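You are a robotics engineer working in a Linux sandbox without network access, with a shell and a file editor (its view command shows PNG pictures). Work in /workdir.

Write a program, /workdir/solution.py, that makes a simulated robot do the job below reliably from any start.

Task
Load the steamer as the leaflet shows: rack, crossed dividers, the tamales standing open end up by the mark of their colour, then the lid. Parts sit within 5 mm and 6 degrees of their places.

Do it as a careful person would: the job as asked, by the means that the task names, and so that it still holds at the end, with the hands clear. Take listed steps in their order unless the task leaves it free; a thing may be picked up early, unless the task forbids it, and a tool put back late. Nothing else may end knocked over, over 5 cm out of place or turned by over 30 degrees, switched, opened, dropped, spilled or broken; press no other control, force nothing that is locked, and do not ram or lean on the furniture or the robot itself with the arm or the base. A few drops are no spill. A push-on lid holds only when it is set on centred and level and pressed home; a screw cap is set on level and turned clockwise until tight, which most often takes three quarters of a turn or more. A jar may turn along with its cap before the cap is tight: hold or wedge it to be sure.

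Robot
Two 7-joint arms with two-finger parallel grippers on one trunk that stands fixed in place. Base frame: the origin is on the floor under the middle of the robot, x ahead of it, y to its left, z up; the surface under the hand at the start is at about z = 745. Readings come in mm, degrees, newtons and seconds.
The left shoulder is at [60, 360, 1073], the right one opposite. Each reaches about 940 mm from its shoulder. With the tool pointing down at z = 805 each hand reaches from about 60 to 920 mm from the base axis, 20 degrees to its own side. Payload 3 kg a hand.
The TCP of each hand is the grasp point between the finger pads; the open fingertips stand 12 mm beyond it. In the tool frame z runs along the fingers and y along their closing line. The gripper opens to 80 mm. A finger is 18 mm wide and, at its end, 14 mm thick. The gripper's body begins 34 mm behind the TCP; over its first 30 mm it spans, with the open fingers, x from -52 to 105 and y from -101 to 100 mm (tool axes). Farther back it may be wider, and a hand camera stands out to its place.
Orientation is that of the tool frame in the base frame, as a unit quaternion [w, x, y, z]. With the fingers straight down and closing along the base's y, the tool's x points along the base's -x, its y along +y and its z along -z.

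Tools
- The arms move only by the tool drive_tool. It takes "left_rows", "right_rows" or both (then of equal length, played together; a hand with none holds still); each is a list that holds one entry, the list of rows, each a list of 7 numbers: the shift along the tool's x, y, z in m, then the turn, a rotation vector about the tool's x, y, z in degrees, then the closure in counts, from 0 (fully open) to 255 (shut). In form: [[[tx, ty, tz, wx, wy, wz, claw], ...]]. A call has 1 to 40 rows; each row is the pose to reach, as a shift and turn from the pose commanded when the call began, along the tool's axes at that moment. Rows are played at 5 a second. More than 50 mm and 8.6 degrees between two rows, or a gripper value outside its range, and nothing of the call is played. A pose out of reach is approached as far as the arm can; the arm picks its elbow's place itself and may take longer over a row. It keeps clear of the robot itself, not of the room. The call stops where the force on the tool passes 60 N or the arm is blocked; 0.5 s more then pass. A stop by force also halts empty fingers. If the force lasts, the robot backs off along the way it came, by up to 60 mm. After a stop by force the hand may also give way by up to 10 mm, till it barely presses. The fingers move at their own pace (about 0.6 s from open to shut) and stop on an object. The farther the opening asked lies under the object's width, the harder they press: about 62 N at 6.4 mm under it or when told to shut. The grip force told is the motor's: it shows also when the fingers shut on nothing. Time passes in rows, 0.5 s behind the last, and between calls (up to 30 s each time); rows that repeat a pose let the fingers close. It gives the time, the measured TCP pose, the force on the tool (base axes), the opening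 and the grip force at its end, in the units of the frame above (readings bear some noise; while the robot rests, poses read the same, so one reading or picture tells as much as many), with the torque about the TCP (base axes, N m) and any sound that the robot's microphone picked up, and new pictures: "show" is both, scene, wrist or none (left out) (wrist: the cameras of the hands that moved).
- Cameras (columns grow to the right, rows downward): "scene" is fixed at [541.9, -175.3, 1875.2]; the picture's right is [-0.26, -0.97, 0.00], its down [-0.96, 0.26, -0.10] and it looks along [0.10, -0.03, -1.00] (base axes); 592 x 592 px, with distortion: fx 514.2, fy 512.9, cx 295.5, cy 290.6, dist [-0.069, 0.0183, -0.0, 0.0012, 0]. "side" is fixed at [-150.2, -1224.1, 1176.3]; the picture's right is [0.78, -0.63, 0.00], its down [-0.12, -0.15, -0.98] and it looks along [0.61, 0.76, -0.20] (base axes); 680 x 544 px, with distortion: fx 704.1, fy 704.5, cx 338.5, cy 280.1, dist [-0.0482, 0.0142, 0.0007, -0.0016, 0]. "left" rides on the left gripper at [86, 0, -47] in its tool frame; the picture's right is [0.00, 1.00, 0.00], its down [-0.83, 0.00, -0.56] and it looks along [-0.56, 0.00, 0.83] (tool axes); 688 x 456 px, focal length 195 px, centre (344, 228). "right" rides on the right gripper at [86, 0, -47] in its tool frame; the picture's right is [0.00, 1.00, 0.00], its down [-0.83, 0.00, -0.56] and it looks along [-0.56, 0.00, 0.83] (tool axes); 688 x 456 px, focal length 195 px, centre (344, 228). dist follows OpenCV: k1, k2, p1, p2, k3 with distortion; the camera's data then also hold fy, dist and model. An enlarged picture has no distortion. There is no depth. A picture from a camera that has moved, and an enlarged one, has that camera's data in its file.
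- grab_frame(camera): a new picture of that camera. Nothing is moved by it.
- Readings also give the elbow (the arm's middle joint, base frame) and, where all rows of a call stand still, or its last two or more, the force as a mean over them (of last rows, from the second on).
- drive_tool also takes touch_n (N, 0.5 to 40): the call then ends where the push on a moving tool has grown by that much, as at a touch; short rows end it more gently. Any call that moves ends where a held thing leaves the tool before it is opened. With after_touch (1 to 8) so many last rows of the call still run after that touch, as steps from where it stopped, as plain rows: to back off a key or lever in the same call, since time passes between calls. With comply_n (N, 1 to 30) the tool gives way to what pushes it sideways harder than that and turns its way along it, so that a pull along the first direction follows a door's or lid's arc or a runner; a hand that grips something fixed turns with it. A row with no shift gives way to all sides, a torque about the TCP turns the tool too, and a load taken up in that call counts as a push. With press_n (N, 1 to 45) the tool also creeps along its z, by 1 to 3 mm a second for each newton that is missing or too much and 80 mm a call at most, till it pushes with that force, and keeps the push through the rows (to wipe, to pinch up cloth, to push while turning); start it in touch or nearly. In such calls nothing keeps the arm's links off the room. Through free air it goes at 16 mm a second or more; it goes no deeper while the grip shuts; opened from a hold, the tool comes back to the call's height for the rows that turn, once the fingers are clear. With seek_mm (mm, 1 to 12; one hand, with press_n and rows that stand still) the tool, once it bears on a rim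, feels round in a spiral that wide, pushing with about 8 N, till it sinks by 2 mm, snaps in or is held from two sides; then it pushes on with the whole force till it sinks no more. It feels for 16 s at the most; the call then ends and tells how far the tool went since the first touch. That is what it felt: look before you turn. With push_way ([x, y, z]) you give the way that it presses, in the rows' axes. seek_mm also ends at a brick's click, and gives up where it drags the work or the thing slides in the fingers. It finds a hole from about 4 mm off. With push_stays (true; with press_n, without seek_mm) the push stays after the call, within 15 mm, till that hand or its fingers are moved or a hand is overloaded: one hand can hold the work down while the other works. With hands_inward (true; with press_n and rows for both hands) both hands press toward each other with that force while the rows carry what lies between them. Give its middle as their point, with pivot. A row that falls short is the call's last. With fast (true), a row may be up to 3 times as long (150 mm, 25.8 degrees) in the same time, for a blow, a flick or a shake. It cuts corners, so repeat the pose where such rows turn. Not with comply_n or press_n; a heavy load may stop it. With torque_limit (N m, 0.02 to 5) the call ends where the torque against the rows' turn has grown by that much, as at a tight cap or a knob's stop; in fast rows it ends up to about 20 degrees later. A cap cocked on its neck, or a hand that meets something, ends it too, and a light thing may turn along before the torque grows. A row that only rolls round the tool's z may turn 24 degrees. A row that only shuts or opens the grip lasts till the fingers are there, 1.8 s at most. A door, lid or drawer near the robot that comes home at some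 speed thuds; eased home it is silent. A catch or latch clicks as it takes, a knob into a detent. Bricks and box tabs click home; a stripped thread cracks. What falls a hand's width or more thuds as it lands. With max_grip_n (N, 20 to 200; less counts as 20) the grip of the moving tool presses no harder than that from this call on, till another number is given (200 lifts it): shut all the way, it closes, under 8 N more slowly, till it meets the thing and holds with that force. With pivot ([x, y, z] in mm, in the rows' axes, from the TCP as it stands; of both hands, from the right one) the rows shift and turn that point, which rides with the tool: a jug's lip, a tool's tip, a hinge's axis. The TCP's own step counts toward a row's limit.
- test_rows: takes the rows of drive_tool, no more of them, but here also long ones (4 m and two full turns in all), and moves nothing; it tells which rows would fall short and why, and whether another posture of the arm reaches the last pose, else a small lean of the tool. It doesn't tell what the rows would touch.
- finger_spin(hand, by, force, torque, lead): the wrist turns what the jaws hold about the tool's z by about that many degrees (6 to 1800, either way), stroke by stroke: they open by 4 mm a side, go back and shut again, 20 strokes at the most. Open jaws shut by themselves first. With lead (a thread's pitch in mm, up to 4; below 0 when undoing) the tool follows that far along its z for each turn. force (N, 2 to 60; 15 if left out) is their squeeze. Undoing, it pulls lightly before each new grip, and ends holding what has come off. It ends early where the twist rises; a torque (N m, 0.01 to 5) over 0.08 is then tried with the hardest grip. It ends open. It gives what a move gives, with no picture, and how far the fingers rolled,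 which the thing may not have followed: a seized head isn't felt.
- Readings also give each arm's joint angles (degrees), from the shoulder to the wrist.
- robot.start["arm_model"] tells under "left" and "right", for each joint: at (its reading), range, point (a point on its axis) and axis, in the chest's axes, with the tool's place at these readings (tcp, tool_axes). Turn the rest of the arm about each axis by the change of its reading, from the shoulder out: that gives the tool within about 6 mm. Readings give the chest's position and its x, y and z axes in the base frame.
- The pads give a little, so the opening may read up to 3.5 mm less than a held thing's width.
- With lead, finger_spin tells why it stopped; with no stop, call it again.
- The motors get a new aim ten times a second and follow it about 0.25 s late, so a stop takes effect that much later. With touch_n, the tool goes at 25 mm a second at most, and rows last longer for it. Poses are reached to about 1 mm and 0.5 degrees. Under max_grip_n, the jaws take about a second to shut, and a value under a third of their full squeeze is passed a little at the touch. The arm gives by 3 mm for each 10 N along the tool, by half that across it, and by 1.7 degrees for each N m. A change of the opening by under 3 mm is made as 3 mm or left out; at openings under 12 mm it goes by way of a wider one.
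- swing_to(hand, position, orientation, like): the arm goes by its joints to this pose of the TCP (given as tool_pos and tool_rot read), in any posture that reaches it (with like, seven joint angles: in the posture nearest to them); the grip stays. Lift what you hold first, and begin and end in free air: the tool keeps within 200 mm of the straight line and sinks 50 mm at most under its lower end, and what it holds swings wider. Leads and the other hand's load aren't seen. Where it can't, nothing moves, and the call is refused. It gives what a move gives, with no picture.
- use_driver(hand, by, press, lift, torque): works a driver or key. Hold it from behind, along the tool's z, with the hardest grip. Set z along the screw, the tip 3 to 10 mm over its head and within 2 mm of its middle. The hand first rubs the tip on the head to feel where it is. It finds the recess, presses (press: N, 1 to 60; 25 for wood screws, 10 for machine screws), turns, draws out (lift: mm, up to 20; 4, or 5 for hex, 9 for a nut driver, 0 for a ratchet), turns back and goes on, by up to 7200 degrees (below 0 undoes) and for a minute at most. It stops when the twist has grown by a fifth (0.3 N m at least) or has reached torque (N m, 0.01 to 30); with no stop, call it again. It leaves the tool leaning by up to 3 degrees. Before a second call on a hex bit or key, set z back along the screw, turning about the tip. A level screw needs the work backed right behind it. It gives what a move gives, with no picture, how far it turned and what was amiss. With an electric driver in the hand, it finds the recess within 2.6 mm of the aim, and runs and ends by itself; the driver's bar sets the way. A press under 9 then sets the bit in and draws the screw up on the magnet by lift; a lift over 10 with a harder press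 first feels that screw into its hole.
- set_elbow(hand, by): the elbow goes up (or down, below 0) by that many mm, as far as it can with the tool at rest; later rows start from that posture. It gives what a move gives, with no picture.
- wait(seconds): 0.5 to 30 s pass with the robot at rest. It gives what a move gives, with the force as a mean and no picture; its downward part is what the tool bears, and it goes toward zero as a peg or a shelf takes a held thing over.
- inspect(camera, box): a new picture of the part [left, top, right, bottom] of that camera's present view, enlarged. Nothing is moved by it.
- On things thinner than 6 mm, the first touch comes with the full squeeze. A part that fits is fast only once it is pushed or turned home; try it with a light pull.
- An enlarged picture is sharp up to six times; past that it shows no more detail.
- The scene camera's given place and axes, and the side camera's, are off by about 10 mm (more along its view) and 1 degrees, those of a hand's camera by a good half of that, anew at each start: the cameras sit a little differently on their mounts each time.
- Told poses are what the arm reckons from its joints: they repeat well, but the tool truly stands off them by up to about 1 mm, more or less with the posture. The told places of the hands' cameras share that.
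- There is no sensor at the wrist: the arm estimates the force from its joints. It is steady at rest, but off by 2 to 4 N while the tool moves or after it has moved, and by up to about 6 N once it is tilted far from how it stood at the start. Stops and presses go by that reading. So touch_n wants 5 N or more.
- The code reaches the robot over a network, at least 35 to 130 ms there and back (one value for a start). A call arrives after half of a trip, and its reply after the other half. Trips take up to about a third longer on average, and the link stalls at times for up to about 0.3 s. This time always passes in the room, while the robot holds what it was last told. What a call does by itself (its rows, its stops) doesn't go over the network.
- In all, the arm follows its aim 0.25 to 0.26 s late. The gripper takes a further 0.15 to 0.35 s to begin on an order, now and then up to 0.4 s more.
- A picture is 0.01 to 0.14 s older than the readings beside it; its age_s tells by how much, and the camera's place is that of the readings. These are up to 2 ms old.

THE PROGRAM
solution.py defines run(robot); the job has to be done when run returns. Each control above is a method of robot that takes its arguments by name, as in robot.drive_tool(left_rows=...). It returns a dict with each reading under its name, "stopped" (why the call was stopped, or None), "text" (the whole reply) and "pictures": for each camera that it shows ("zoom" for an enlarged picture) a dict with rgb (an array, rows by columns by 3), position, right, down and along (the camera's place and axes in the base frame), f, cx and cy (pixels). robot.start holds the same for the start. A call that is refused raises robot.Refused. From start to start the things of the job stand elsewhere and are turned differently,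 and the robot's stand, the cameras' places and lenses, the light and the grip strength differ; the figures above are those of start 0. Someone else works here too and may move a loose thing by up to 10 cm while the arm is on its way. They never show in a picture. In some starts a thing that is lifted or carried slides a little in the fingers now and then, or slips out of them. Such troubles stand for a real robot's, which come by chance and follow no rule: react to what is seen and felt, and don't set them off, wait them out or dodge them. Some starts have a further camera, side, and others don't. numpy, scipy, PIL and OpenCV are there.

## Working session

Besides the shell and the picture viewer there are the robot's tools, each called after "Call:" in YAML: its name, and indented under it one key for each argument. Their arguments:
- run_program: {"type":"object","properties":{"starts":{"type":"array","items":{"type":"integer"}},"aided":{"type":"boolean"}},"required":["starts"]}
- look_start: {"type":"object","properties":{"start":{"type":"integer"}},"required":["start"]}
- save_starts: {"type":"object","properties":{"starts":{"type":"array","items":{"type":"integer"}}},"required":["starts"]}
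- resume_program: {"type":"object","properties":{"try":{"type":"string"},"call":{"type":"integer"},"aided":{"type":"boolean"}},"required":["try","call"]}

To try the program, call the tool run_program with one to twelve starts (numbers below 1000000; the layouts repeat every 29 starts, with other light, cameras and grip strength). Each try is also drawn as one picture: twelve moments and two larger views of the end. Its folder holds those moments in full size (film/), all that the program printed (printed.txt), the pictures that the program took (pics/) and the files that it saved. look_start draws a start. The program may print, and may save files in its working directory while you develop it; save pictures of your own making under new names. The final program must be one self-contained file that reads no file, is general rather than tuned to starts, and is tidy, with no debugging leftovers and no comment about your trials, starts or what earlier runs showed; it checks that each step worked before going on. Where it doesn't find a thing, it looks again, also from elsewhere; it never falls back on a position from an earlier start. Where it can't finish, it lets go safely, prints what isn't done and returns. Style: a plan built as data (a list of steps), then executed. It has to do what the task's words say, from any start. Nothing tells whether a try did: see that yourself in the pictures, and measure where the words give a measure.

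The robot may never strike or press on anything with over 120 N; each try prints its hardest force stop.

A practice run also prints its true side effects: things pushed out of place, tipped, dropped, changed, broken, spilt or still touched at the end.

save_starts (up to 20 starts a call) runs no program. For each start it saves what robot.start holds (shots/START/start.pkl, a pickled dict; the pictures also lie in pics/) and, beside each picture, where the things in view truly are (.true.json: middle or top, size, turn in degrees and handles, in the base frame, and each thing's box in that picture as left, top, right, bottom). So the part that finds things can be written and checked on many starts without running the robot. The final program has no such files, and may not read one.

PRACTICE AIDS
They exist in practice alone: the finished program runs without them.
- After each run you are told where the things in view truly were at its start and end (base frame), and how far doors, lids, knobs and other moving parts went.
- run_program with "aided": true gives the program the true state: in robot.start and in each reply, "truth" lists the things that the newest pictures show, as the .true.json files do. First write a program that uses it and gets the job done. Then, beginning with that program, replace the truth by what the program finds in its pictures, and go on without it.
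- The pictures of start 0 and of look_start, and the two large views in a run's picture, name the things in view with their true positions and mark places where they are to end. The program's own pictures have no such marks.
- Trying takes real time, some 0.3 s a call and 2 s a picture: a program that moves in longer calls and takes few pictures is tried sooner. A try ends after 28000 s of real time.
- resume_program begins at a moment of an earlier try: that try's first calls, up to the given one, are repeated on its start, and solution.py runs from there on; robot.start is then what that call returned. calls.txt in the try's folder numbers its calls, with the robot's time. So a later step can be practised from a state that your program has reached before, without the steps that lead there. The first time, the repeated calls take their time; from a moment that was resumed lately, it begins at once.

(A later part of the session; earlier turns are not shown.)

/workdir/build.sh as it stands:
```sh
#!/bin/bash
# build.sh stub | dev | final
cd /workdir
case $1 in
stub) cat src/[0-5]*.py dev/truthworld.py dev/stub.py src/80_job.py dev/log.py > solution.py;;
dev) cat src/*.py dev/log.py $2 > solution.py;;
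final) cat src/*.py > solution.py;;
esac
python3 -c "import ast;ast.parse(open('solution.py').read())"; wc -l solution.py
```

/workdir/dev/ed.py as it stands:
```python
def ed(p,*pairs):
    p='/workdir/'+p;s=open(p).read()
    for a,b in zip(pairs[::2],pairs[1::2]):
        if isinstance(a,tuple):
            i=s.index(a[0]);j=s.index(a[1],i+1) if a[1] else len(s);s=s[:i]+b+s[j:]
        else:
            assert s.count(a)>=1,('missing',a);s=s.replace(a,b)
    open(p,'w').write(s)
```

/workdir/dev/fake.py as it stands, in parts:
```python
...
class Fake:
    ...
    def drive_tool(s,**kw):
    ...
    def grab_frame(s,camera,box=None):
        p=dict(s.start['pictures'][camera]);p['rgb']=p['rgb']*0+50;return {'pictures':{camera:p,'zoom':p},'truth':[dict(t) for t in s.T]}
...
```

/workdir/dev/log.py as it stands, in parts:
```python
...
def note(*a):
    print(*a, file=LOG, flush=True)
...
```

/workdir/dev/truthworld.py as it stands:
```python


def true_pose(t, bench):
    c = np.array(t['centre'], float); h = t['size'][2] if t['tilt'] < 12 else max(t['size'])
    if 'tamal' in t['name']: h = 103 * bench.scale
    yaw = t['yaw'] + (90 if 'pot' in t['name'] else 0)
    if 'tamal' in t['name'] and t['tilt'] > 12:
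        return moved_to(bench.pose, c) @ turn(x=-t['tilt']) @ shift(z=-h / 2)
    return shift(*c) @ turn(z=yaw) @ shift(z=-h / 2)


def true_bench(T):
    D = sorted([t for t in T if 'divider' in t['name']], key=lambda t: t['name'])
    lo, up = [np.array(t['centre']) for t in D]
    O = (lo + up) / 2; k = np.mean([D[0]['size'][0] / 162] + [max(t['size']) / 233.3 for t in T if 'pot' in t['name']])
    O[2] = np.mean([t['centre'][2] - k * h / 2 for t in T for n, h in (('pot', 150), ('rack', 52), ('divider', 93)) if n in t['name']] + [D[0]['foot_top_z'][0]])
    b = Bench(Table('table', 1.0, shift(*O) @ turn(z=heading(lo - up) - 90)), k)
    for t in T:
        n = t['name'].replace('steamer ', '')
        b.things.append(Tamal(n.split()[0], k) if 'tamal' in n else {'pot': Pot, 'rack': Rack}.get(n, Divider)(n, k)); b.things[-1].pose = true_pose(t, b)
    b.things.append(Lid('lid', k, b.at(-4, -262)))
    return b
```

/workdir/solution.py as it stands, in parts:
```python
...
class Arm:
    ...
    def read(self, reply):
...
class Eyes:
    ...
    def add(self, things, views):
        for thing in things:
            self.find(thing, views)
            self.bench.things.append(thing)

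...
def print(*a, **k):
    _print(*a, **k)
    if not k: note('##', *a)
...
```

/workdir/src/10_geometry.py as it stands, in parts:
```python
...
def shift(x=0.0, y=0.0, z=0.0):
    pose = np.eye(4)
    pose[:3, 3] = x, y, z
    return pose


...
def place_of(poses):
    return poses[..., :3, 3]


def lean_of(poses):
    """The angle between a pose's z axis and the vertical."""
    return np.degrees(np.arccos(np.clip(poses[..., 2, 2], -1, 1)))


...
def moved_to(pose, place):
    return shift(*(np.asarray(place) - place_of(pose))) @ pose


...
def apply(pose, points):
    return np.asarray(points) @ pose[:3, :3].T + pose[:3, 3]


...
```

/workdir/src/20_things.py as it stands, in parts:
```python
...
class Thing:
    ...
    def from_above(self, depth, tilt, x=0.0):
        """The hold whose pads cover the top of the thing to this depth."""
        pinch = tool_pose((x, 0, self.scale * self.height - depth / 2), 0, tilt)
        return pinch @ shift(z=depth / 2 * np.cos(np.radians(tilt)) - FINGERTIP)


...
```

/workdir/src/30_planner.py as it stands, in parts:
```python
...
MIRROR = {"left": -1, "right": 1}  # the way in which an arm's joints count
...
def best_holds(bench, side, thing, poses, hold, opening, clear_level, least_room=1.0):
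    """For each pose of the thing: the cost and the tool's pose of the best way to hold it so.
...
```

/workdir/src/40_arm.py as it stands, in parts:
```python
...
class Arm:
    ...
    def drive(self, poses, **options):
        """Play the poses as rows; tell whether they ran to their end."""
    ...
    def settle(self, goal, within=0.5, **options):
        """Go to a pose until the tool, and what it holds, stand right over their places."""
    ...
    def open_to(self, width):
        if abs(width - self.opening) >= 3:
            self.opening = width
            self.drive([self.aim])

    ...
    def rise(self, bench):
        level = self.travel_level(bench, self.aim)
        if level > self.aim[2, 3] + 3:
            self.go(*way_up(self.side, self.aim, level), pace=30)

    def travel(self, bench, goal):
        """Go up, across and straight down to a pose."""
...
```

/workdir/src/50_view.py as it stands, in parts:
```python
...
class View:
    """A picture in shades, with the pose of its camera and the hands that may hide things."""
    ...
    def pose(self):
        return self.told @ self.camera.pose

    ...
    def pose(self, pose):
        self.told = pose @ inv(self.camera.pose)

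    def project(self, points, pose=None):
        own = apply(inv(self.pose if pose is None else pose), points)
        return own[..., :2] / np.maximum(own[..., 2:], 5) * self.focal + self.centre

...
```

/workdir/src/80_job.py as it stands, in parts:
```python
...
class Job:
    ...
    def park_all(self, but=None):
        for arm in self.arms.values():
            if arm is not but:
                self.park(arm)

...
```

```bash
cd /workdir; cat runs/031_start3/printed.txt | head; ls runs/031_start3/pics | wc -l; cut -c1-330 runs/026_start90/printed.txt | head -12;  python3 - <<'E'
s=open('/workdir/runs/026_start90/solution.py').read();print(s[-1500:])
E
```

```text
30
0 50.0/0 | -0.3 50.0/0 | -0.6 50.0/0 | -0.9 50.0/0 | -1.2 50.0/0 | -1.6 50.0/0 | -2 47.0/0 | -2.5 47.0/0 | -3.2 47.0/0 | 0.6 50.0/0 | 1.2 50.0/0 | 1.6 50.0/0 | 2 53.1/0 | 2.5 53.1/0 | 
-0.6 50.0/0 | -1.2 49.0/0 | -2 48.0/0 | 0.6 50.0/0 | 1.2 51.0/0 | 2 51.9/0 | 2.8 53.1/0 | 
32.00 1 | 31.94 0 | 31.88 0 | 31.82 0 | 31.76 5 | 31.70 59S | 31.64 5 | 31.58 60>31.2/59 | 31.52 59S | 31.46 60>31.2/59 | 31.40 59S | 31.34 59S | 31.28 17 | 31.22 18 | 31.16 18 | 31.10 18 | 31.04 18 | 30.98 18 | 30.92 18 | 30.86 18 | 
32.00 0 | 31.94 0 | 31.88 0 | 31.82 0 | 31.76 0 | 31.70 0 | 31.64 0 | 31.58 0 | 31.52 0 | 31.46 0 | 31.40 0 | 31.34 0 | 31.28 0 | 31.22 0 | 31.16 0 | 31.10 0 | 31.04 2 | 30.98 1 | 30.92 0 | 30.86 0 | 
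32.00 0 | 31.94 0 | 31.88 0 | 31.82 0 | 31.76 0 | 31.70 0 | 31.64 0 | 31.58 0 | 31.52 0 | 31.46 0 | 31.40 0 | 31.34 0 | 31.28 0 | 31.22 0 | 31.16 0 | 31.10 0 | 31.04 0 | 30.98 0 | 30.92 0 | 30.86 0 | 
import numpy as np
def run(R):
    def row(ws, dx=0): return R.drive_tool(right_rows=[[[dx/1000*((i+1) % 2),0,0,0,0,0,255*(1-w/80)] for i, w in enumerate(ws)]])
    def rd(r): return '%.1f/%.0f' % (r['right_gripper_width'], r['right_finger_force']) + ('S' if r['stopped'] else '')
    def two(r):
        a = rd(r); q = R.wait(seconds=1)
        return a + ('>' + rd(q) if abs(q['right_gripper_width'] - r['right_gripper_width']) > .05 or abs(q['right_finger_force'] - r['right_finger_force']) > 2 else '')
    for d in (0, -.3, -.6, -.9, -1.2, -1.6, -2, -2.5, -3.2, .6, 1.2, 1.6, 2, 2.5):
        row([60]); row([50]); print(d, two(row([50 + d])), end=' | ')
    print()
    for d in (-.6, -1.2, -2, .6, 1.2, 2, 2.8):
        row([65]); print(d, two(row([50, 50 + d], 1.5)), end=' | ')
    print()
    row([0]*3)
    for mode in (0, 1.2, 2.4):
        for w in np.arange(32.0, 30.85, -.06):
            row([42]*2); print('%.2f' % w, two(row([w, w + mode], 1.5) if mode else row([w]))[5:], end=' | ')
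        print()
    row([47]*2)
```

```bash
cd /workdir/dev; cat > x3.py <<'E'

def _run(robot):
    job = Job(robot); R = robot.robot
    seen = {(t['name'], tuple(t['centre'])): t for t in robot.start['truth']}
    job.bench = job.eyes.bench = b = true_bench(list(seen.values()))
    def row(ws, dz=0, **k):
        r = R.drive_tool(**{side + '_rows': [[[0,0,dz/1000,0,0,0,255*(1-w/80)] for w in ws]]}, **k); arm.read(r); arm.aim = arm.aim @ shift(z=dz); arm.opening = ws[-1]
        if r['stopped']: arm.aim = moved_to(arm.aim, place_of(arm.pose))
        return r
    def rd(r): return '%.1f:%.1f/%.0f%s' % (r['time_s'] - t0, r[side + '_gripper_width'], r[side + '_finger_force'], 'S' if r['stopped'] else '')
    side = 'right'; arm = job.arms[side]; job.park_all(but=arm); arm.robot = R; arm.rise(b)
    r = R.test_rows(right_rows=[[[0,0,0,0,0,0,0]]]); print([k for k in r][:8])
    peek = (lambda: R.test_rows(right_rows=[[[0,0,0,0,0,0,0]]])) if 'right_gripper_width' in r else (lambda: R.grab_frame(camera='right'))
    for n, t in enumerate([t for t in b.things if 'tamal' in t.name and apply(inv(b.pose), place_of(t.pose))[1] * MIRROR[side] < 0 and lean_of(t.pose) < 5]):
        cc, p = best_holds(b, side, t, t.pose[None], t.from_above(10, 10), 62, 0)
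        if cc[0] == np.inf: continue
        W = (60, 42)[n % 2]; mg = (20, 20, 200)[n % 3]
        arm.open_to(W); arm.travel(b, p[0] @ shift(z=-1.5)); t0 = row([W], max_grip_n=mg)['time_s']
        w = 26 * b.scale - 3
        o = [rd(row([w], 1.5))]
        for i in range(14): o.append(rd(peek()))
        o += ['|', rd(R.wait(seconds=.5)), rd(row([w], 1.5)), rd(peek()), rd(R.wait(seconds=1))]
        print(W, mg, '%.1f' % w, *o)
        row([42] * 3)
    arm.rise(b)
E
cd ..; ./build.sh dev dev/x3.py
```

```text
1607 solution.py
```

Call:
run_program:
  starts: [61]
  aided: true

```text
start 61: the program ran to its end; ended at 0 s after 0 calls; force stops 0; side effects: none; picture: runs/032_start61/film.png
truly, at the start (base frame, mm): steamer pot middle [720.0, -81.0, 840.0], turned -94.0 degrees; steamer rack middle [826.0, 174.0, 790.0], turned -91.0 degrees; lower divider middle [819.0, 48.0, 811.0], turned -1.0 degrees; upper divider middle [815.0, -225.0, 811.0], turned -1.0 degrees; green tamal middle [612.0, -408.0, 816.0], turned -91.0 degrees; green tamal middle [614.0, -270.0, 816.0], turned -91.0 degrees; green tamal middle [688.0, 163.0, 816.0], turned -91.0 degrees; red tamal middle [681.0, -340.0, 816.0], turned -91.0 degrees; red tamal middle [687.0, 94.0, 816.0], turned -91.0 degrees; red tamal middle [622.0, 233.0, 816.0], turned -91.0 degrees; pink tamal middle [682.0, -271.0, 816.0], turned -91.0 degrees; pink tamal middle [724.0, 310.0, 806.0], turned 142.0 degrees; pink tamal middle [621.0, 164.0, 816.0], turned -91.0 degrees; yellow tamal middle [706.0, -441.0, 816.0], turned -84.0 degrees; yellow tamal middle [613.0, -339.0, 816.0], turned -91.0 degrees; yellow tamal middle [620.0, 95.0, 816.0], turned -91.0 degrees
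truly, at the end (base frame, mm): steamer pot middle [720.0, -81.0, 840.0], turned -94.0 degrees; steamer rack middle [826.0, 174.0, 790.0], turned -91.0 degrees; lower divider middle [819.0, 48.0, 811.0], turned -1.0 degrees; upper divider middle [815.0, -225.0, 811.0], turned -1.0 degrees; green tamal middle [612.0, -408.0, 816.0], turned -91.0 degrees; green tamal middle [614.0, -270.0, 816.0], turned -91.0 degrees; green tamal middle [688.0, 163.0, 816.0], turned -91.0 degrees; red tamal middle [681.0, -340.0, 816.0], turned -91.0 degrees; red tamal middle [687.0, 94.0, 816.0], turned -91.0 degrees; red tamal middle [622.0, 233.0, 816.0], turned -91.0 degrees; pink tamal middle [682.0, -271.0, 816.0], turned -91.0 degrees; pink tamal middle [724.0, 310.0, 806.0], turned 142.0 degrees; pink tamal middle [621.0, 164.0, 816.0], turned -91.0 degrees; yellow tamal middle [706.0, -441.0, 816.0], turned -84.0 degrees; yellow tamal middle [613.0, -339.0, 816.0], turned -91.0 degrees; yellow tamal middle [620.0, 95.0, 816.0], turned -91.0 degrees
CRASH NameError("name 'true_bench' is not defined") [('run', 1580), ('_run', 1587)]
```

```bash
cd /workdir; sed -i 's#dev) cat src/\*.py dev/log.py#dev) cat src/*.py dev/truthworld.py dev/log.py#' build.sh; cat > dev/names.py <<'E'
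# crude check for undefined / unused global names
import ast,builtins,sys,symtable
src=open('/workdir/solution.py').read();top=symtable.symtable(src,'s','exec')
defined={s.get_name() for s in top.get_symbols() if s.is_assigned() or s.is_imported() or s.is_namespace()};used=set()
def walk(t):
    for s in t.get_symbols():
        if s.is_global() and s.is_assigned(): defined.add(s.get_name())
        if s.is_referenced() and (s.is_global() or t is top): used.add(s.get_name())
    for c in t.get_children(): walk(c)
walk(top);u=used-defined-set(dir(builtins))
if u: print('UNDEFINED',u)
if len(sys.argv)>1:
    print('unused',defined-used);T=ast.parse(src);attrs={n.attr for n in ast.walk(T) if isinstance(n,ast.Attribute) and isinstance(n.ctx,ast.Load)}|used
    print('unused members',{n.name for c in ast.walk(T) if isinstance(c,ast.ClassDef) for n in c.body if isinstance(n,ast.FunctionDef)}-attrs,{n.attr for n in ast.walk(T) if isinstance(n,ast.Attribute)}-attrs)
E
echo 'python3 dev/names.py' >> build.sh; ./build.sh dev dev/x3.py
```

```text
1629 solution.py
```

Call:
run_program:
  starts: [61]
  aided: true

```text
start 61: the program ran to its end; ended at 16 s after 11 calls; force stops 0; side effects: ts tamal green0 is still touched; picture: runs/033_start61/film.png
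truly, at the start (base frame, mm): steamer pot middle [720.0, -81.0, 840.0], turned -94.0 degrees; steamer rack middle [826.0, 174.0, 790.0], turned -91.0 degrees; lower divider middle [819.0, 48.0, 811.0], turned -1.0 degrees; upper divider middle [815.0, -225.0, 811.0], turned -1.0 degrees; green tamal middle [612.0, -408.0, 816.0], turned -91.0 degrees; green tamal middle [614.0, -270.0, 816.0], turned -91.0 degrees; green tamal middle [688.0, 163.0, 816.0], turned -91.0 degrees; red tamal middle [681.0, -340.0, 816.0], turned -91.0 degrees; red tamal middle [687.0, 94.0, 816.0], turned -91.0 degrees; red tamal middle [622.0, 233.0, 816.0], turned -91.0 degrees; pink tamal middle [682.0, -271.0, 816.0], turned -91.0 degrees; pink tamal middle [724.0, 310.0, 806.0], turned 142.0 degrees; pink tamal middle [621.0, 164.0, 816.0], turned -91.0 degrees; yellow tamal middle [706.0, -441.0, 816.0], turned -84.0 degrees; yellow tamal middle [613.0, -339.0, 816.0], turned -91.0 degrees; yellow tamal middle [620.0, 95.0, 816.0], turned -91.0 degrees
truly, at the end (base frame, mm): steamer pot middle [720.0, -81.0, 840.0], turned -94.0 degrees; steamer rack middle [826.0, 174.0, 790.0], turned -91.0 degrees; lower divider middle [819.0, 48.0, 811.0], turned -1.0 degrees; upper divider middle [815.0, -225.0, 811.0], turned -1.0 degrees; green tamal middle [612.0, -408.0, 816.0], turned -91.0 degrees; green tamal middle [614.0, -270.0, 816.0], turned -91.0 degrees; green tamal middle [688.0, 163.0, 816.0], turned -91.0 degrees; red tamal middle [681.0, -340.0, 816.0], turned -91.0 degrees; red tamal middle [687.0, 94.0, 816.0], turned -91.0 degrees; red tamal middle [622.0, 233.0, 816.0], turned -91.0 degrees; pink tamal middle [682.0, -271.0, 816.0], turned -91.0 degrees;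 pink tamal middle [724.0, 310.0, 806.0], turned 142.0 degrees; pink tamal middle [621.0, 164.0, 816.0], turned -91.0 degrees; yellow tamal middle [706.0, -441.0, 816.0], turned -84.0 degrees; yellow tamal middle [613.0, -339.0, 816.0], turned -91.0 degrees; yellow tamal middle [620.0, 95.0, 816.0], turned -91.0 degrees
['stopped', 'text', 'every row is in reach', 'truth', 'pictures']
CRASH KeyError('time_s') [('run', 1602), ('_run', 1625), ('rd', 1614)]
```

```bash
cd /workdir/dev; python3 - <<'E'
from ed import ed
ed('dev/x3.py','''    def rd(r): return''','''    def px(r):
        g = cv2.GaussianBlur(r['pictures']['right']['rgb'].astype(np.float32).min(-1), (0, 0), .7)
        v = View(job.eyes.cameras['right'], r['pictures']['right']); u0, v0 = v.project(apply(arm.pose, [9, 0, 0])).astype(int)
        d = np.gradient(g[v0 - 2:v0 + 3].mean(0)); o = []
        for s in (1, -1):
            i = u0 + s * np.arange(15, 110); j = i[np.argmax(s * d[i])]; w = np.maximum(s * d[j - 2:j + 3], 0); o.append(j + w @ np.arange(-2, 3) / w.sum())
        return o[0] - o[1]
    def rd(r):
        if side + '_gripper_width' not in r: return '%.1f' % (px(r) * K - 18.6)
        if 'time_s' not in r: r['time_s'] = t0
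        return''',"    r = R.test_rows(right_rows=[[[0,0,0,0,0,0,0]]]); print([k for k in r][:8])\n","","(lambda: R.test_rows(right_rows=[[[0,0,0,0,0,0,0]]])) if 'right_gripper_width' in r else ","",
"        w = 26 * b.scale - 3\n","        w = 26 * b.scale - 3; K = (W + 18.6) / px(peek())\n","for i in range(14)","for i in range(10)")
E
cd ..; ./build.sh dev dev/x3.py
```

```text
1638 solution.py
```

Call:
run_program:
  starts: [61,90]
  aided: true

```text
start 61: the program ran to its end; ended at 97 s after 133 calls; force stops 0; side effects: ts tamal green0 broken; ts tamal yellow0 broken; picture: runs/034_start61/film.png
truly, at the start (base frame, mm): steamer pot middle [720.0, -81.0, 840.0], turned -94.0 degrees; steamer rack middle [826.0, 174.0, 790.0], turned -91.0 degrees; lower divider middle [819.0, 48.0, 811.0], turned -1.0 degrees; upper divider middle [815.0, -225.0, 811.0], turned -1.0 degrees; green tamal middle [612.0, -408.0, 816.0], turned -91.0 degrees; green tamal middle [614.0, -270.0, 816.0], turned -91.0 degrees; green tamal middle [688.0, 163.0, 816.0], turned -91.0 degrees; red tamal middle [681.0, -340.0, 816.0], turned -91.0 degrees; red tamal middle [687.0, 94.0, 816.0], turned -91.0 degrees; red tamal middle [622.0, 233.0, 816.0], turned -91.0 degrees; pink tamal middle [682.0, -271.0, 816.0], turned -91.0 degrees; pink tamal middle [724.0, 310.0, 806.0], turned 142.0 degrees; pink tamal middle [621.0, 164.0, 816.0], turned -91.0 degrees; yellow tamal middle [706.0, -441.0, 816.0], turned -84.0 degrees; yellow tamal middle [613.0, -339.0, 816.0], turned -91.0 degrees; yellow tamal middle [620.0, 95.0, 816.0], turned -91.0 degrees
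truly, at the end (base frame, mm): steamer pot middle [720.0, -81.0, 840.0], turned -94.0 degrees; steamer rack middle [826.0, 174.0, 790.0], turned -91.0 degrees; lower divider middle [819.0, 48.0, 811.0], turned -1.0 degrees; upper divider middle [815.0, -225.0, 811.0], turned -1.0 degrees; green tamal middle [612.0, -408.0, 816.0], turned -91.0 degrees; green tamal middle [615.0, -270.0, 816.0], turned -91.0 degrees; green tamal middle [688.0, 163.0, 816.0], turned -91.0 degrees; red tamal middle [680.0, -340.0, 816.0], turned -91.0 degrees; red tamal middle [687.0, 94.0, 816.0], turned -91.0 degrees; red tamal middle [622.0, 233.0, 816.0], turned -91.0 degrees; pink tamal middle [682.0, -270.0, 816.0], turned -91.0 degrees; pink tamal middle [724.0, 310.0, 806.0], turned 142.0 degrees; pink tamal middle [621.0, 164.0, 816.0], turned -91.0 degrees; yellow tamal middle [706.0, -441.0, 816.0], turned -84.0 degrees; yellow tamal middle [613.0, -339.0, 816.0], turned -91.0 degrees; yellow tamal middle [620.0, 95.0, 816.0], turned -91.0 degrees
60 20 23.6 1.4:40.5/0 33.3 32.7 28.1 28.1 23.5 20.9 19.9 18.9 18.4 18.3 | 3.7:23.5/0 4.5:23.5/0 17.8 6.2:23.5/0
42 20 23.6 1.4:26.2/3 22.4 21.6 20.8 20.8 20.8 20.8 20.8 20.7 20.8 20.8 | 3.7:24.5/8 4.5:24.5/9 20.8 6.2:24.1/8
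60 200 23.6 1.4:24.8/7 18.9 18.9 18.9 19.0 18.9 19.0 19.0 18.9 18.9 19.0 | 3.7:24.8/7 4.5:24.8/7 18.9 6.2:24.8/7
42 20 23.6 1.4:26.2/15 21.6 20.8 20.7 20.5 20.6 20.6 20.6 20.5 20.5 20.5 | 3.7:24.5/9 4.5:24.5/9 20.4 6.2:24.5/9
60 20 23.6 1.4:39.8/0 32.9 32.4 27.8 27.2 23.0 22.6 20.7 19.8 18.9 18.9 | 3.6:18.4/20 4.4:23.5/0 18.0 6.1:23.5/0
42 200 23.6 1.4:24.8/8 20.8 20.7 20.8 20.8 20.8 20.8 20.8 20.8 20.8 20.7 | 3.6:24.8/7 4.4:24.8/7 20.7 6.1:24.8/7

start 90: the program ran to its end; ended at 93 s after 131 calls; force stops 0; side effects: ts tamal red0 broken; ts tamal yellow1 broken; picture: runs/034_start90/film.png
truly, at the start (base frame, mm): steamer pot middle [720.0, -81.0, 840.0], turned -94.0 degrees; steamer rack middle [826.0, 174.0, 790.0], turned -91.0 degrees; lower divider middle [819.0, 48.0, 811.0], turned -1.0 degrees; upper divider middle [815.0, -225.0, 811.0], turned -1.0 degrees; green tamal middle [612.0, -408.0, 816.0], turned -91.0 degrees; green tamal middle [614.0, -270.0, 816.0], turned -91.0 degrees; green tamal middle [688.0, 163.0, 816.0], turned -91.0 degrees; red tamal middle [681.0, -340.0, 816.0], turned -91.0 degrees; red tamal middle [687.0, 94.0, 816.0], turned -91.0 degrees; red tamal middle [622.0, 233.0, 816.0], turned -91.0 degrees; pink tamal middle [682.0, -271.0, 816.0], turned -91.0 degrees; pink tamal middle [724.0, 310.0, 806.0], turned 142.0 degrees; pink tamal middle [621.0, 164.0, 816.0], turned -91.0 degrees; yellow tamal middle [706.0, -441.0, 816.0], turned -84.0 degrees; yellow tamal middle [613.0, -339.0, 816.0], turned -91.0 degrees; yellow tamal middle [620.0, 95.0, 816.0], turned -91.0 degrees
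truly, at the end (base frame, mm): steamer pot middle [720.0, -81.0, 840.0], turned -94.0 degrees; steamer rack middle [826.0, 174.0, 790.0], turned -91.0 degrees; lower divider middle [819.0, 48.0, 811.0], turned -1.0 degrees; upper divider middle [815.0, -225.0, 811.0], turned -1.0 degrees; green tamal middle [612.0, -408.0, 816.0], turned -91.0 degrees; green tamal middle [615.0, -269.0, 816.0], turned -91.0 degrees; green tamal middle [688.0, 163.0, 816.0], turned -91.0 degrees; red tamal middle [680.0, -340.0, 816.0], turned -91.0 degrees; red tamal middle [687.0, 94.0, 816.0], turned -91.0 degrees; red tamal middle [622.0, 233.0, 816.0], turned -91.0 degrees; pink tamal middle [682.0, -271.0, 816.0], turned -91.0 degrees; pink tamal middle [724.0, 310.0, 806.0], turned 142.0 degrees; pink tamal middle [621.0, 164.0, 816.0], turned -91.0 degrees; yellow tamal middle [706.0, -441.0, 816.0], turned -84.0 degrees; yellow tamal middle [614.0, -339.0, 816.0], turned -91.0 degrees; yellow tamal middle [620.0, 95.0, 816.0], turned -91.0 degrees
60 20 23.6 1.4:44.9/0 45.0 43.5 42.0 39.2 37.6 36.2 34.7 33.0 31.5 30.0 | 3.6:24.5/13 4.4:24.5/13 24.5 6.1:24.5/13
42 20 23.6 1.4:27.2/0 27.3 27.4 26.5 25.8 25.4 25.2 25.2 25.2 25.2 25.2 | 3.5:24.4/12 4.3:24.4/12 25.0 6.0:24.4/12
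60 200 23.6 1.5:18.1/24S 17.6 18.1 23.5 23.5 23.5 23.5 23.5 23.5 23.5 23.5 | 3.6:23.7/0 4.3:23.7/0 23.9 6.0:23.7/0
42 20 23.6 1.4:29.7/0 30.0 27.1 27.0 25.9 25.6 24.9 24.9 24.9 24.9 24.9 | 3.4:24.5/12 4.2:24.5/12 24.7 5.9:24.5/12
60 20 23.6 1.4:45.5/0 87.1 87.1 82.2 82.2 77.4 77.4 72.4 72.4 67.3 67.3 | 3.4:24.8/11 4.2:24.8/11 53.0 5.9:24.8/11
42 200 23.6 1.4:17.6/23S 17.7 24.1 24.1 24.0 24.0 24.0 24.0 24.0 24.0 24.0 | 3.4:23.8/0 4.2:23.8/0 23.7 5.9:23.8/0
```

```bash
cd /workdir/runs; for r in 017_start7 018_start7 018_start36 021_start43 024_start61 024_start90 022_start3; do echo "# $r"; head -7 $r/printed.txt | cut -c1-300; done; echo; head -12 027_start90/log.txt | tail -9 | cut -c1-100; cut -c1-420 025_start90/printed.txt | head -8
```

```text
# 017_start7
  ! 343 right [-0.5 -0.4  3.3] ['stopped in row 4 (right hand): the held thing left']
green tamal 28.7/29.0/0.0 28.2/28.1/0.2 27.7/27.8/0.0 27.2/26.8/0.1 26.7/26.8/0.0 26.2/25.8/0.0 25.7/25.8/0.1 25.2/25.0/0.6 24.7/25.1/0.5 24.2/24.5/0.9 23.7/24.1/1.1 23.2/23.8/1.5 22.7/23.7/1.8 22.2/23.3/3.4 up 23.3/3.0 [ 0.  0. 12.] 0
green tamal 28.7/28.3/0.0 28.2/28.3/0.6 27.7/27.6/1.0 27.2/27.4/0.0 26.7/26.4/0.1 26.2/26.4/0.0 25.7/25.4/0.4 25.2/25.5/0.0 24.7/24.5/0.1 24.2/24.5/0.3 23.7/23.8/0.3 23.2/23.4/1.7 22.7/23.2/2.0>23.2/2.6 22.2/23.1/2.0 21.7/22.7/3.1 21.2/22.6/3.9 20.7/22.6/3.8 20.2/22.4/5.1 19.7/22.2/5.7 19.2/22.1/6.5
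red tamal 31.9/31.9/0.1 31.4/31.2/0.7 30.9/31.3/0.1 30.4/30.6/0.2 29.9/30.1/0.5 29.4/29.8/1.6 28.9/29.7/1.1 28.4/29.6/2.2 27.9/29.2/2.9 27.4/29.0/4.5>29.0/3.9 26.9/28.8/4.8 26.4/28.7/5.2 25.9/28.3/5.5 25.4/28.0/5.7 24.9/27.5/6.2>27.5/5.6 24.4/27.0/6.5 23.9/26.7/6.0>26.7/6.7 23.4/26.4/6.7 22.9/25.8/7
pink tamal 28.7/28.4/0.3 28.2/28.5/0.0 27.7/27.7/0.8 27.2/27.1/1.1>27.1/0.3 26.7/25.2/17.3>27.1/0.1 up 27.1/0.0 [0. 0. 0.] 0
yellow tamal 28.7/29.1/0.1 28.2/28.1/0.5 27.7/28.1/0.0 27.2/27.4/0.4 26.7/26.8/0.9 26.2/26.5/1.7>26.5/2.4 25.7/26.3/1.6 25.2/26.2/2.1 24.7/25.7/2.8 24.2/25.5/4.4>25.5/3.8 23.7/25.4/3.9>25.4/4.5 23.2/25.2/4.6 22.7/24.6/5.8 22.2/24.1/5.6>24.1/6.5 21.7/23.9/6.1 21.2/23.8/6.0 20.7/23.5/6.7 20.2/23.2/7.0
yellow tamal 31.9/32.0/0.1 31.4/31.0/0.1 30.9/31.0/0.1 30.4/30.3/0.7 29.9/25.8/10.7>30.0/0.0 up 30.0/0.1 [0. 0. 0.] 0
# 018_start7
k 1.062 full 16 0.0 0.0 0.0 0.0 0.0 0.0 0.0 0.0 0.0 0.0
  ! 31 right [-1.1  1.5  2.2] ['stopped in row 1 (right hand): the held thing left']
g [ 672 -401] 26.6: 26.6/13 26.4/0@1.3 (2.3) up 26.4/0 (0.0) 0
  ! 42 right [0.4 0.5 1.2] ['stopped in row 3 (right hand): the held thing left']
g [ 642 -229] 26.1: 26.8/2 (1.2) up 25.9/0 (0.1) 0
r [ 712 -301] 25.6: 26.8/3 (2.0) up 26.7/2 (1.9) 12
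p [ 712 -229] 25.1: 26.2/3 (3.1) up 26.2/3 (3.1) 12
# 018_start36
k 1.062 full 42 0.2 0.2 0.2 0.2 0.2 0.2 0.2 0.2 0.2 0.2
  ! 31 right open_to [ 0.3 -1.  -1. ] ['stopped in row 1 (right hand): the held thing left']
g [ 672 -401] 26.6: 25.9/6 (6.3) up 25.9/6 (6.2) 11
g [ 642 -229] 26.1: 26.3/3 (3.3) up 26.3/4 (3.2) 11
r [ 712 -301] 25.6: 26.3/4 (4.3) up 26.3/5 (4.5) 12
p [ 712 -229] 25.1: 25.5/8 (8.4) up 25.5/9 (8.6) 12
y [ 766 -425] 24.6: 25.2/8 (7.5) up 25.2/8 (7.6) 12
# 021_start43
k 1.050 full (0.0, 31.5)
g 23.3 24.8/9 24.4/9 24.8/9 24.8/9
g 22.7 24.4/11 24.0/10 24.0/10 24.0/10
r 22.1 24.0/12 24.0/12 24.0/11 24.0/12
p 21.5 23.6/12 23.6/11 23.6/11 23.6/11
y 20.9 22.8/10 22.8/11 22.8/11 22.8/10
y 20.1 22.4/13 22.4/12 22.4/12 22.4/12
# 024_start61
dith 17.7/21S 22.4/0 22.4/0
dith 17.7/21S 23.1/0 23.1/0
near 28.2/1 17.7/22S 22.1/0 22.1/0
marg 26.9/0 22.4/0S 22.4/0 22.4/0
off 17.7/22S 23.1/0 23.1/0
over 19.0/22 23.8/0 23.8/0
m100 17.0/18S 22.4/0 22.4/0
# 024_start90
m100 22.5/0S 22.5/0 22.5/0
ramp 23.0/49S 22.8/0 22.8/1
near 28.8/0 17.4/26S 22.5/0 22.5/0
off 17.6/30S 22.8/0 22.8/0
ramp 22.8/0S 22.8/0 22.8/0
m20 21.6/53 22.8/0 22.8/0
off 16.8/25S 22.7/0 22.7/0
# 022_start3
step 0 0 0 0 0 0 0 0 | 0 0 0 0 0 0 0 0 | 0 0 0 0 0 0 0 0 | 0 0 0 0 0 0 0 0 | 0 0 0 0 0 0 0 0 | 0 0 0 0 0 0 0 0
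ramp 0 0 0 0 0 0 0 0 | 0 0 0 0 0 0 0 0 | 0 0 0 0 0 0 0 0 | 0 0 0 0 0 0 0 0 | 0 0 0 0 0 0 0 0 | 0 0 0 0 0 0 0 0
flick 0 0 0 0 0 0 0 0 | 0 0 0 0 0 0 0 0 | 0 0 0 0 0 0 0 0 | 0 0 0 0 0 0 0 0 | 0 0 0 0 0 0 0 0 | 0 0 0 0 0 0 0 0
[1.0, 1.0, 1.1, 1.1, 1.1, 1.1, 1.1, 1.1, 1.1, 1.2, 1.2, 1.2, 1.2, 1.2, 1.2, 1.2]

4 2.5 l travel park use [ 349.6  378.3 1087.6] F [ 0.2 -0.4  0.8] w 79.9 q [  8 -60 -17 166  -5  62 
5 3.5 l lift_elbow travel park [ 350.   378.1 1087.5] F [1.2 0.  0.3] w 79.9 q [  4 -59 -12 166   0 
0 27.0 4.0 -0.5 26.7/1.6 26.7/1.3 26.7/0.6
0 26.5 14.0 0.1 25.3/7.1 25.3/8.1 25.3/7.7
0 26.5 4.0 -0.5 26.6/1.2S 26.6/1.8 26.6/1.3
1 27.0 14.0 -0.2 26.7/1.5 26.7/1.4 26.7/1.3
1 26.5 14.0 0.2 25.3/7.5 25.3/6.6 25.3/6.7
1 26.5 14.0 -0.4 26.7/2.1 26.7/2.2 26.7/2.0
1 26.5 14.0 0.3 25.3/7.5 25.3/7.6 25.3/7.2
Traceback (most recent call last):
  File "solution.py", line 992, in run
    _run(SPY)
    ~~~~^^^^^
```

```bash
cd /workdir/dev; cat > x4.py <<'E'

def _run(robot):
    job = Job(robot); R = robot.robot
    seen = {(t['name'], tuple(t['centre'])): t for t in robot.start['truth']}
    job.bench = job.eyes.bench = b = true_bench(list(seen.values())); rng = np.random.default_rng(1)
    def row(ws, **k):
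        r = R.drive_tool(**{side + '_rows': [[[0,0,0,0,0,0,255*(1-w/80)] for w in ws]]}, **k); arm.read(r); arm.opening = ws[-1]
        if r['stopped']: arm.aim = moved_to(arm.aim, place_of(arm.pose))
        return r[side + '_gripper_width'], r[side + '_finger_force'], 'S' if r['stopped'] else ''
    for side in job.arms:
        arm = job.arms[side]; job.park_all(but=arm); arm.robot = R; arm.rise(b); print('full', row([0] * 3)[1])
        for n, t in enumerate([t for t in b.things if 'tamal' in t.name and apply(inv(b.pose), place_of(t.pose))[1] * MIRROR[side] < 0 and lean_of(t.pose) < 5]):
            cc, p = best_holds(b, side, t, t.pose[None], t.from_above(10, 10), 42, 0)
            if cc[0] == np.inf: continue
            g = (1.5, 1.9, 2.3, 2.7, 1.9, 2.3)[n]; w = 26 * b.scale - g; O = []
            arm.open_to(41); arm.travel(b, p[0]); arm.settle(p[0])
            for i in range(16):
                o = row([w] * 3); O.append(o)
                arm.opening = 41; arm.drive([arm.aim, p[0] @ shift(y=rng.normal(0, .4))])
                if o[2] or o[1] < .7 or o[0] < w - 2.5: break
            note(g, '%.1f' % w, *['%.1f/%.1f%s' % o for o in O]); F = [o[1] for o in O[:-1]] or [0]
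            print(g, len(O), '%.0f-%.0f' % (min(F), max(F)), '%.1f/%.1f%s' % O[-1])
        arm.rise(b)
E
cd ..; ./build.sh dev dev/x4.py
```

```text
1627 solution.py
```

Call:
run_program:
  starts: [61,90,36]
  aided: true

```text
start 61: the program ran to its end; ended at 261 s after 174 calls; force stops 0; side effects: ts tamal green0 broken; ts tamal red0 broken; ts tamal red1 broken; ts tamal red2 broken; ts tamal pink2 broken; ts tamal yellow1 broken; picture: runs/035_start61/film.png
truly, at the start (base frame, mm): steamer pot middle [720.0, -81.0, 840.0], turned -94.0 degrees; steamer rack middle [826.0, 174.0, 790.0], turned -91.0 degrees; lower divider middle [819.0, 48.0, 811.0], turned -1.0 degrees; upper divider middle [815.0, -225.0, 811.0], turned -1.0 degrees; green tamal middle [612.0, -408.0, 816.0], turned -91.0 degrees; green tamal middle [614.0, -270.0, 816.0], turned -91.0 degrees; green tamal middle [688.0, 163.0, 816.0], turned -91.0 degrees; red tamal middle [681.0, -340.0, 816.0], turned -91.0 degrees; red tamal middle [687.0, 94.0, 816.0], turned -91.0 degrees; red tamal middle [622.0, 233.0, 816.0], turned -91.0 degrees; pink tamal middle [682.0, -271.0, 816.0], turned -91.0 degrees; pink tamal middle [724.0, 310.0, 806.0], turned 142.0 degrees; pink tamal middle [621.0, 164.0, 816.0], turned -91.0 degrees; yellow tamal middle [706.0, -441.0, 816.0], turned -84.0 degrees; yellow tamal middle [613.0, -339.0, 816.0], turned -91.0 degrees; yellow tamal middle [620.0, 95.0, 816.0], turned -91.0 degrees
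truly, at the end (base frame, mm): steamer pot middle [720.0, -81.0, 840.0], turned -94.0 degrees; steamer rack middle [826.0, 174.0, 790.0], turned -91.0 degrees; lower divider middle [819.0, 48.0, 811.0], turned -1.0 degrees; upper divider middle [815.0, -225.0, 811.0], turned -1.0 degrees; green tamal middle [613.0, -408.0, 816.0], turned -91.0 degrees; green tamal middle [616.0, -270.0, 816.0], turned -93.0 degrees; green tamal middle [688.0, 163.0, 816.0], turned -91.0 degrees; red tamal middle [678.0, -340.0, 816.0], turned -91.0 degrees; red tamal middle [689.0, 93.0, 816.0], turned -91.0 degrees; red tamal middle [624.0, 234.0, 816.0], turned -91.0 degrees; pink tamal middle [682.0, -271.0, 816.0], turned -91.0 degrees; pink tamal middle [724.0, 310.0, 806.0], turned 142.0 degrees; pink tamal middle [618.0, 164.0, 816.0], turned -91.0 degrees; yellow tamal middle [707.0, -440.0, 816.0], turned -85.0 degrees; yellow tamal middle [615.0, -338.0, 816.0], turned -91.0 degrees; yellow tamal middle [620.0, 95.0, 816.0], turned -91.0 degrees
full 35.1
1.5 2 4-4 19.4/17.2S
1.9 16 3-5 25.2/4.2
2.3 3 5-8 18.7/17.5S
2.7 5 6-8 24.1/3.5S
1.9 16 4-8 25.2/7.2
2.3 2 6-6 18.4/17.3S
full 34.6
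1.5 1 0-0 25.2/5.5S
1.9 2 6-6 18.7/18.0S
2.3 5 5-7 18.4/17.0S
1.9 3 7-7 18.7/17.0S
2.3 1 0-0 24.1/8.3S

start 90: the program ran to its end; ended at 258 s after 171 calls; force stops 0; side effects: ts tamal red2 broken; ts tamal pink0 broken; ts tamal pink2 broken; ts tamal yellow1 broken; ts tamal yellow2 broken; picture: runs/035_start90/film.png
truly, at the start (base frame, mm): steamer pot middle [720.0, -81.0, 840.0], turned -94.0 degrees; steamer rack middle [826.0, 174.0, 790.0], turned -91.0 degrees; lower divider middle [819.0, 48.0, 811.0], turned -1.0 degrees; upper divider middle [815.0, -225.0, 811.0], turned -1.0 degrees; green tamal middle [612.0, -408.0, 816.0], turned -91.0 degrees; green tamal middle [614.0, -270.0, 816.0], turned -91.0 degrees; green tamal middle [688.0, 163.0, 816.0], turned -91.0 degrees; red tamal middle [681.0, -340.0, 816.0], turned -91.0 degrees; red tamal middle [687.0, 94.0, 816.0], turned -91.0 degrees; red tamal middle [622.0, 233.0, 816.0], turned -91.0 degrees; pink tamal middle [682.0, -271.0, 816.0], turned -91.0 degrees; pink tamal middle [724.0, 310.0, 806.0], turned 142.0 degrees; pink tamal middle [621.0, 164.0, 816.0], turned -91.0 degrees; yellow tamal middle [706.0, -441.0, 816.0], turned -84.0 degrees; yellow tamal middle [613.0, -339.0, 816.0], turned -91.0 degrees; yellow tamal middle [620.0, 95.0, 816.0], turned -91.0 degrees
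truly, at the end (base frame, mm): steamer pot middle [720.0, -81.0, 840.0], turned -94.0 degrees; steamer rack middle [826.0, 174.0, 790.0], turned -91.0 degrees; lower divider middle [819.0, 48.0, 811.0], turned -1.0 degrees; upper divider middle [815.0, -225.0, 811.0], turned -1.0 degrees; green tamal middle [613.0, -408.0, 816.0], turned -91.0 degrees; green tamal middle [616.0, -270.0, 816.0], turned -93.0 degrees; green tamal middle [688.0, 163.0, 816.0], turned -91.0 degrees; red tamal middle [680.0, -340.0, 816.0], turned -91.0 degrees; red tamal middle [688.0, 95.0, 816.0], turned -91.0 degrees; red tamal middle [621.0, 234.0, 816.0], turned -91.0 degrees; pink tamal middle [685.0, -270.0, 816.0], turned -91.0 degrees; pink tamal middle [724.0, 310.0, 806.0], turned 142.0 degrees; pink tamal middle [620.0, 164.0, 816.0], turned -91.0 degrees; yellow tamal middle [706.0, -441.0, 816.0], turned -84.0 degrees; yellow tamal middle [614.0, -339.0, 816.0], turned -91.0 degrees; yellow tamal middle [620.0, 95.0, 816.0], turned -91.0 degrees
full 48.1
1.5 2 6-6 25.2/9.8S
1.9 16 6-7 25.3/6.2
2.3 3 8-10 24.4/3.4S
2.7 5 8-12 18.3/25.0S
1.9 16 6-7 25.3/6.9
2.3 1 0-0 18.2/21.3S
full 42.7
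1.5 1 0-0 25.1/7.9S
1.9 2 10-10 24.6/8.9S
2.3 7 10-11 18.1/21.2S
1.9 1 0-0 18.3/20.7S
2.3 1 0-0 17.8/19.1S

start 36: the program ran to its end; ended at 433 s after 274 calls; force stops 0; side effects: ts tamal green1 broken; ts tamal pink0 broken; picture: runs/035_start36/film.png
truly, at the start (base frame, mm): steamer pot middle [773.0, -39.0, 828.0], turned -90.0 degrees; steamer rack middle [852.0, 235.0, 776.0], turned -90.0 degrees; lower divider middle [847.0, 104.0, 798.0], turned 0.0 degrees; upper divider middle [849.0, -182.0, 798.0], turned 0.0 degrees; green tamal middle [672.0, -401.0, 803.0], turned 136.0 degrees; green tamal middle [642.0, -229.0, 803.0], turned -90.0 degrees; green tamal middle [709.0, 222.0, 803.0], turned -90.0 degrees; red tamal middle [712.0, -301.0, 803.0], turned -90.0 degrees; red tamal middle [710.0, 150.0, 803.0], turned -90.0 degrees; red tamal middle [639.0, 293.0, 803.0], turned -90.0 degrees; pink tamal middle [712.0, -229.0, 803.0], turned -90.0 degrees; pink tamal middle [707.0, 334.0, 803.0], turned -178.0 degrees; pink tamal middle [639.0, 221.0, 803.0], turned -90.0 degrees; yellow tamal middle [766.0, -425.0, 803.0], turned -106.0 degrees; yellow tamal middle [642.0, -301.0, 803.0], turned -90.0 degrees; yellow tamal middle [640.0, 150.0, 803.0], turned -90.0 degrees
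truly, at the end (base frame, mm): steamer pot middle [773.0, -39.0, 828.0], turned -90.0 degrees; steamer rack middle [852.0, 235.0, 776.0], turned -90.0 degrees; lower divider middle [847.0, 104.0, 798.0], turned 0.0 degrees; upper divider middle [849.0, -182.0, 798.0], turned 0.0 degrees; green tamal middle [671.0, -401.0, 803.0], turned 136.0 degrees; green tamal middle [644.0, -229.0, 803.0], turned -90.0 degrees; green tamal middle [709.0, 222.0, 803.0], turned -90.0 degrees; red tamal middle [712.0, -300.0, 803.0], turned -89.0 degrees; red tamal middle [709.0, 150.0, 803.0], turned -90.0 degrees; red tamal middle [639.0, 294.0, 803.0], turned -90.0 degrees; pink tamal middle [713.0, -229.0, 803.0], turned -90.0 degrees; pink tamal middle [708.0, 334.0, 803.0], turned -179.0 degrees; pink tamal middle [640.0, 221.0, 803.0], turned -90.0 degrees; yellow tamal middle [766.0, -425.0, 803.0], turned -105.0 degrees; yellow tamal middle [643.0, -301.0, 803.0], turned -90.0 degrees; yellow tamal middle [638.0, 150.0, 803.0], turned -90.0 degrees
full 41.2
1.5 2 4-4 25.5/6.9S
1.9 4 4-6 19.2/17.8S
2.3 16 5-7 26.3/5.8
2.7 1 0-0 18.9/20.7S
1.9 16 5-6 26.3/5.4
2.3 16 5-7 25.9/6.1
full 41.9
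1.5 2 2-2 25.5/7.0S
1.9 3 4-5 25.9/6.5S
2.3 16 5-8 25.9/5.3
2.7 16 5-8 25.9/5.6
1.9 1 0-0 25.9/6.6S
2.3 14 7-9 25.5/8.4S
```

```bash
cd /workdir/runs; for s in 61 90 36; do grep -E "^[12]\.[0-9] " 035_start$s/log.txt | cut -c1-150; echo; done; grep -n "" 035_start90/calls.txt | sed -n '12,24p' | cut -c1-260
```

```text
1.5 25.1 25.5/3.8 19.4/17.2S
1.9 24.7 25.5/3.3 25.2/4.2 25.2/3.7 25.2/4.7 25.2/4.4 25.2/4.6 25.2/4.4 25.2/4.6 25.2/4.1 25.2/4.5 25.2/4.5 25.2/5.0 25.2/4.5 25.2/5.4 25.2/4.9 25.2/4
2.3 24.3 24.8/8.3 25.2/5.4 18.7/17.5S
2.7 23.9 24.8/6.7 24.8/8.2 25.2/6.3 24.8/7.9 24.1/3.5S
1.9 24.7 25.2/4.7 25.5/4.8 25.5/4.1 25.5/4.4 25.5/4.4 25.5/4.6 25.5/4.6 25.5/5.0 25.5/4.6 25.5/4.9 25.5/4.7 25.2/6.9 25.2/7.0 25.2/7.4 25.2/7.7 25.2/7
2.3 24.3 25.2/5.6 18.4/17.3S
1.5 25.1 25.2/5.5S
1.9 24.7 24.8/6.1 18.7/18.0S
2.3 24.3 24.8/7.1 24.8/6.9 25.2/5.6 25.2/4.9 18.4/17.0S
1.9 24.7 24.8/6.9 24.8/6.6 18.7/17.0S
2.3 24.3 24.1/8.3S

1.5 25.1 25.5/5.9 25.2/9.8S
1.9 24.7 25.3/6.2 25.3/6.6 25.3/6.4 25.3/6.6 25.3/6.4 25.3/6.4 25.3/6.6 25.3/6.4 25.3/6.1 25.3/6.3 25.3/6.3 25.3/6.8 25.3/6.2 25.3/5.7 25.3/6.0 25.3/6
2.3 24.3 24.9/10.4 25.2/8.1 24.4/3.4S
2.7 23.9 24.9/8.8 24.5/11.8 24.9/8.5 24.6/11.8 18.3/25.0S
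1.9 24.7 25.3/7.0 25.3/7.2 25.3/6.4 25.3/6.2 25.3/6.4 25.3/6.3 25.3/6.7 25.3/6.5 25.5/6.6 25.5/6.7 25.5/6.4 25.3/6.7 25.3/6.3 25.3/5.6 25.3/5.9 25.3/6
2.3 24.3 18.2/21.3S
1.5 25.1 25.1/7.9S
1.9 24.7 25.1/10.2 24.6/8.9S
2.3 24.3 24.6/10.2 24.6/10.6 24.6/9.7 24.6/9.6 24.6/10.8 24.6/9.6 18.1/21.2S
1.9 24.7 18.3/20.7S
2.3 24.3 17.8/19.1S

1.5 26.1 26.6/3.9 25.5/6.9S
1.9 25.7 26.3/4.5 26.3/5.6 26.3/4.6 19.2/17.8S
2.3 25.3 25.9/7.3 25.9/5.5 26.3/5.4 26.3/5.4 26.3/5.7 26.3/5.5 26.3/5.3 26.3/5.1 26.3/4.9 26.3/5.0 26.3/5.2 26.3/5.9 26.3/5.5 26.3/5.4 26.3/5.3 26.3/5
2.7 24.9 18.9/20.7S
1.9 25.7 26.6/4.6 26.3/4.9 26.3/5.3 26.3/6.2 26.3/5.2 26.3/5.3 26.3/5.6 26.3/5.8 26.3/5.9 26.3/5.4 26.3/5.3 26.3/5.4 26.3/4.6 26.3/5.5 26.3/4.9 26.3/5
2.3 25.3 26.3/5.3 26.3/5.5 26.3/5.1 26.3/5.5 26.3/5.1 26.3/5.1 26.3/5.4 26.3/5.3 26.3/5.3 26.3/5.7 26.3/5.5 26.3/5.2 26.3/5.6 26.3/5.8 25.9/7.4 25.9/6
1.5 26.1 26.6/2.1 25.5/7.0S
1.9 25.7 26.3/3.8 26.3/4.8 25.9/6.5S
2.3 25.3 25.9/7.1 25.5/7.8 25.9/7.1 25.9/6.5 26.3/5.9 26.3/5.2 26.3/5.9 26.3/5.6 26.3/5.5 26.3/5.2 25.9/5.3 25.9/4.8 25.9/5.6 25.9/5.0 25.9/5.3 25.9/5
2.7 24.9 25.5/8.5 25.5/6.1 25.9/6.2 25.9/5.3 25.9/5.6 25.9/5.0 25.9/5.8 25.9/5.2 25.9/5.3 25.9/5.1 25.9/5.6 25.9/5.6 25.9/5.0 25.9/5.4 25.9/5.8 25.9/5
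1.9 25.7 25.9/6.6S
2.3 25.3 25.9/7.5 25.5/6.8 25.5/8.6 25.5/7.6 25.5/8.2 25.5/7.7 25.5/7.9 25.5/8.9 25.5/8.3 25.5/8.2 25.5/8.0 25.9/7.9 25.9/8.3 25.5/8.4S

12:12 21.2 s drive_tool
13:13 23.2 s drive_tool
14:14 25.0 s drive_tool
15:15 25.8 s drive_tool
16:16 27.4 s drive_tool
17:17 28.6 s drive_tool
18:18 30.1 s drive_tool
19:19 31.5 s drive_tool
20:20 33.1 s drive_tool
21:21 34.5 s drive_tool
22:22 36.1 s drive_tool
23:23 37.3 s drive_tool
24:24 38.8 s drive_tool
```

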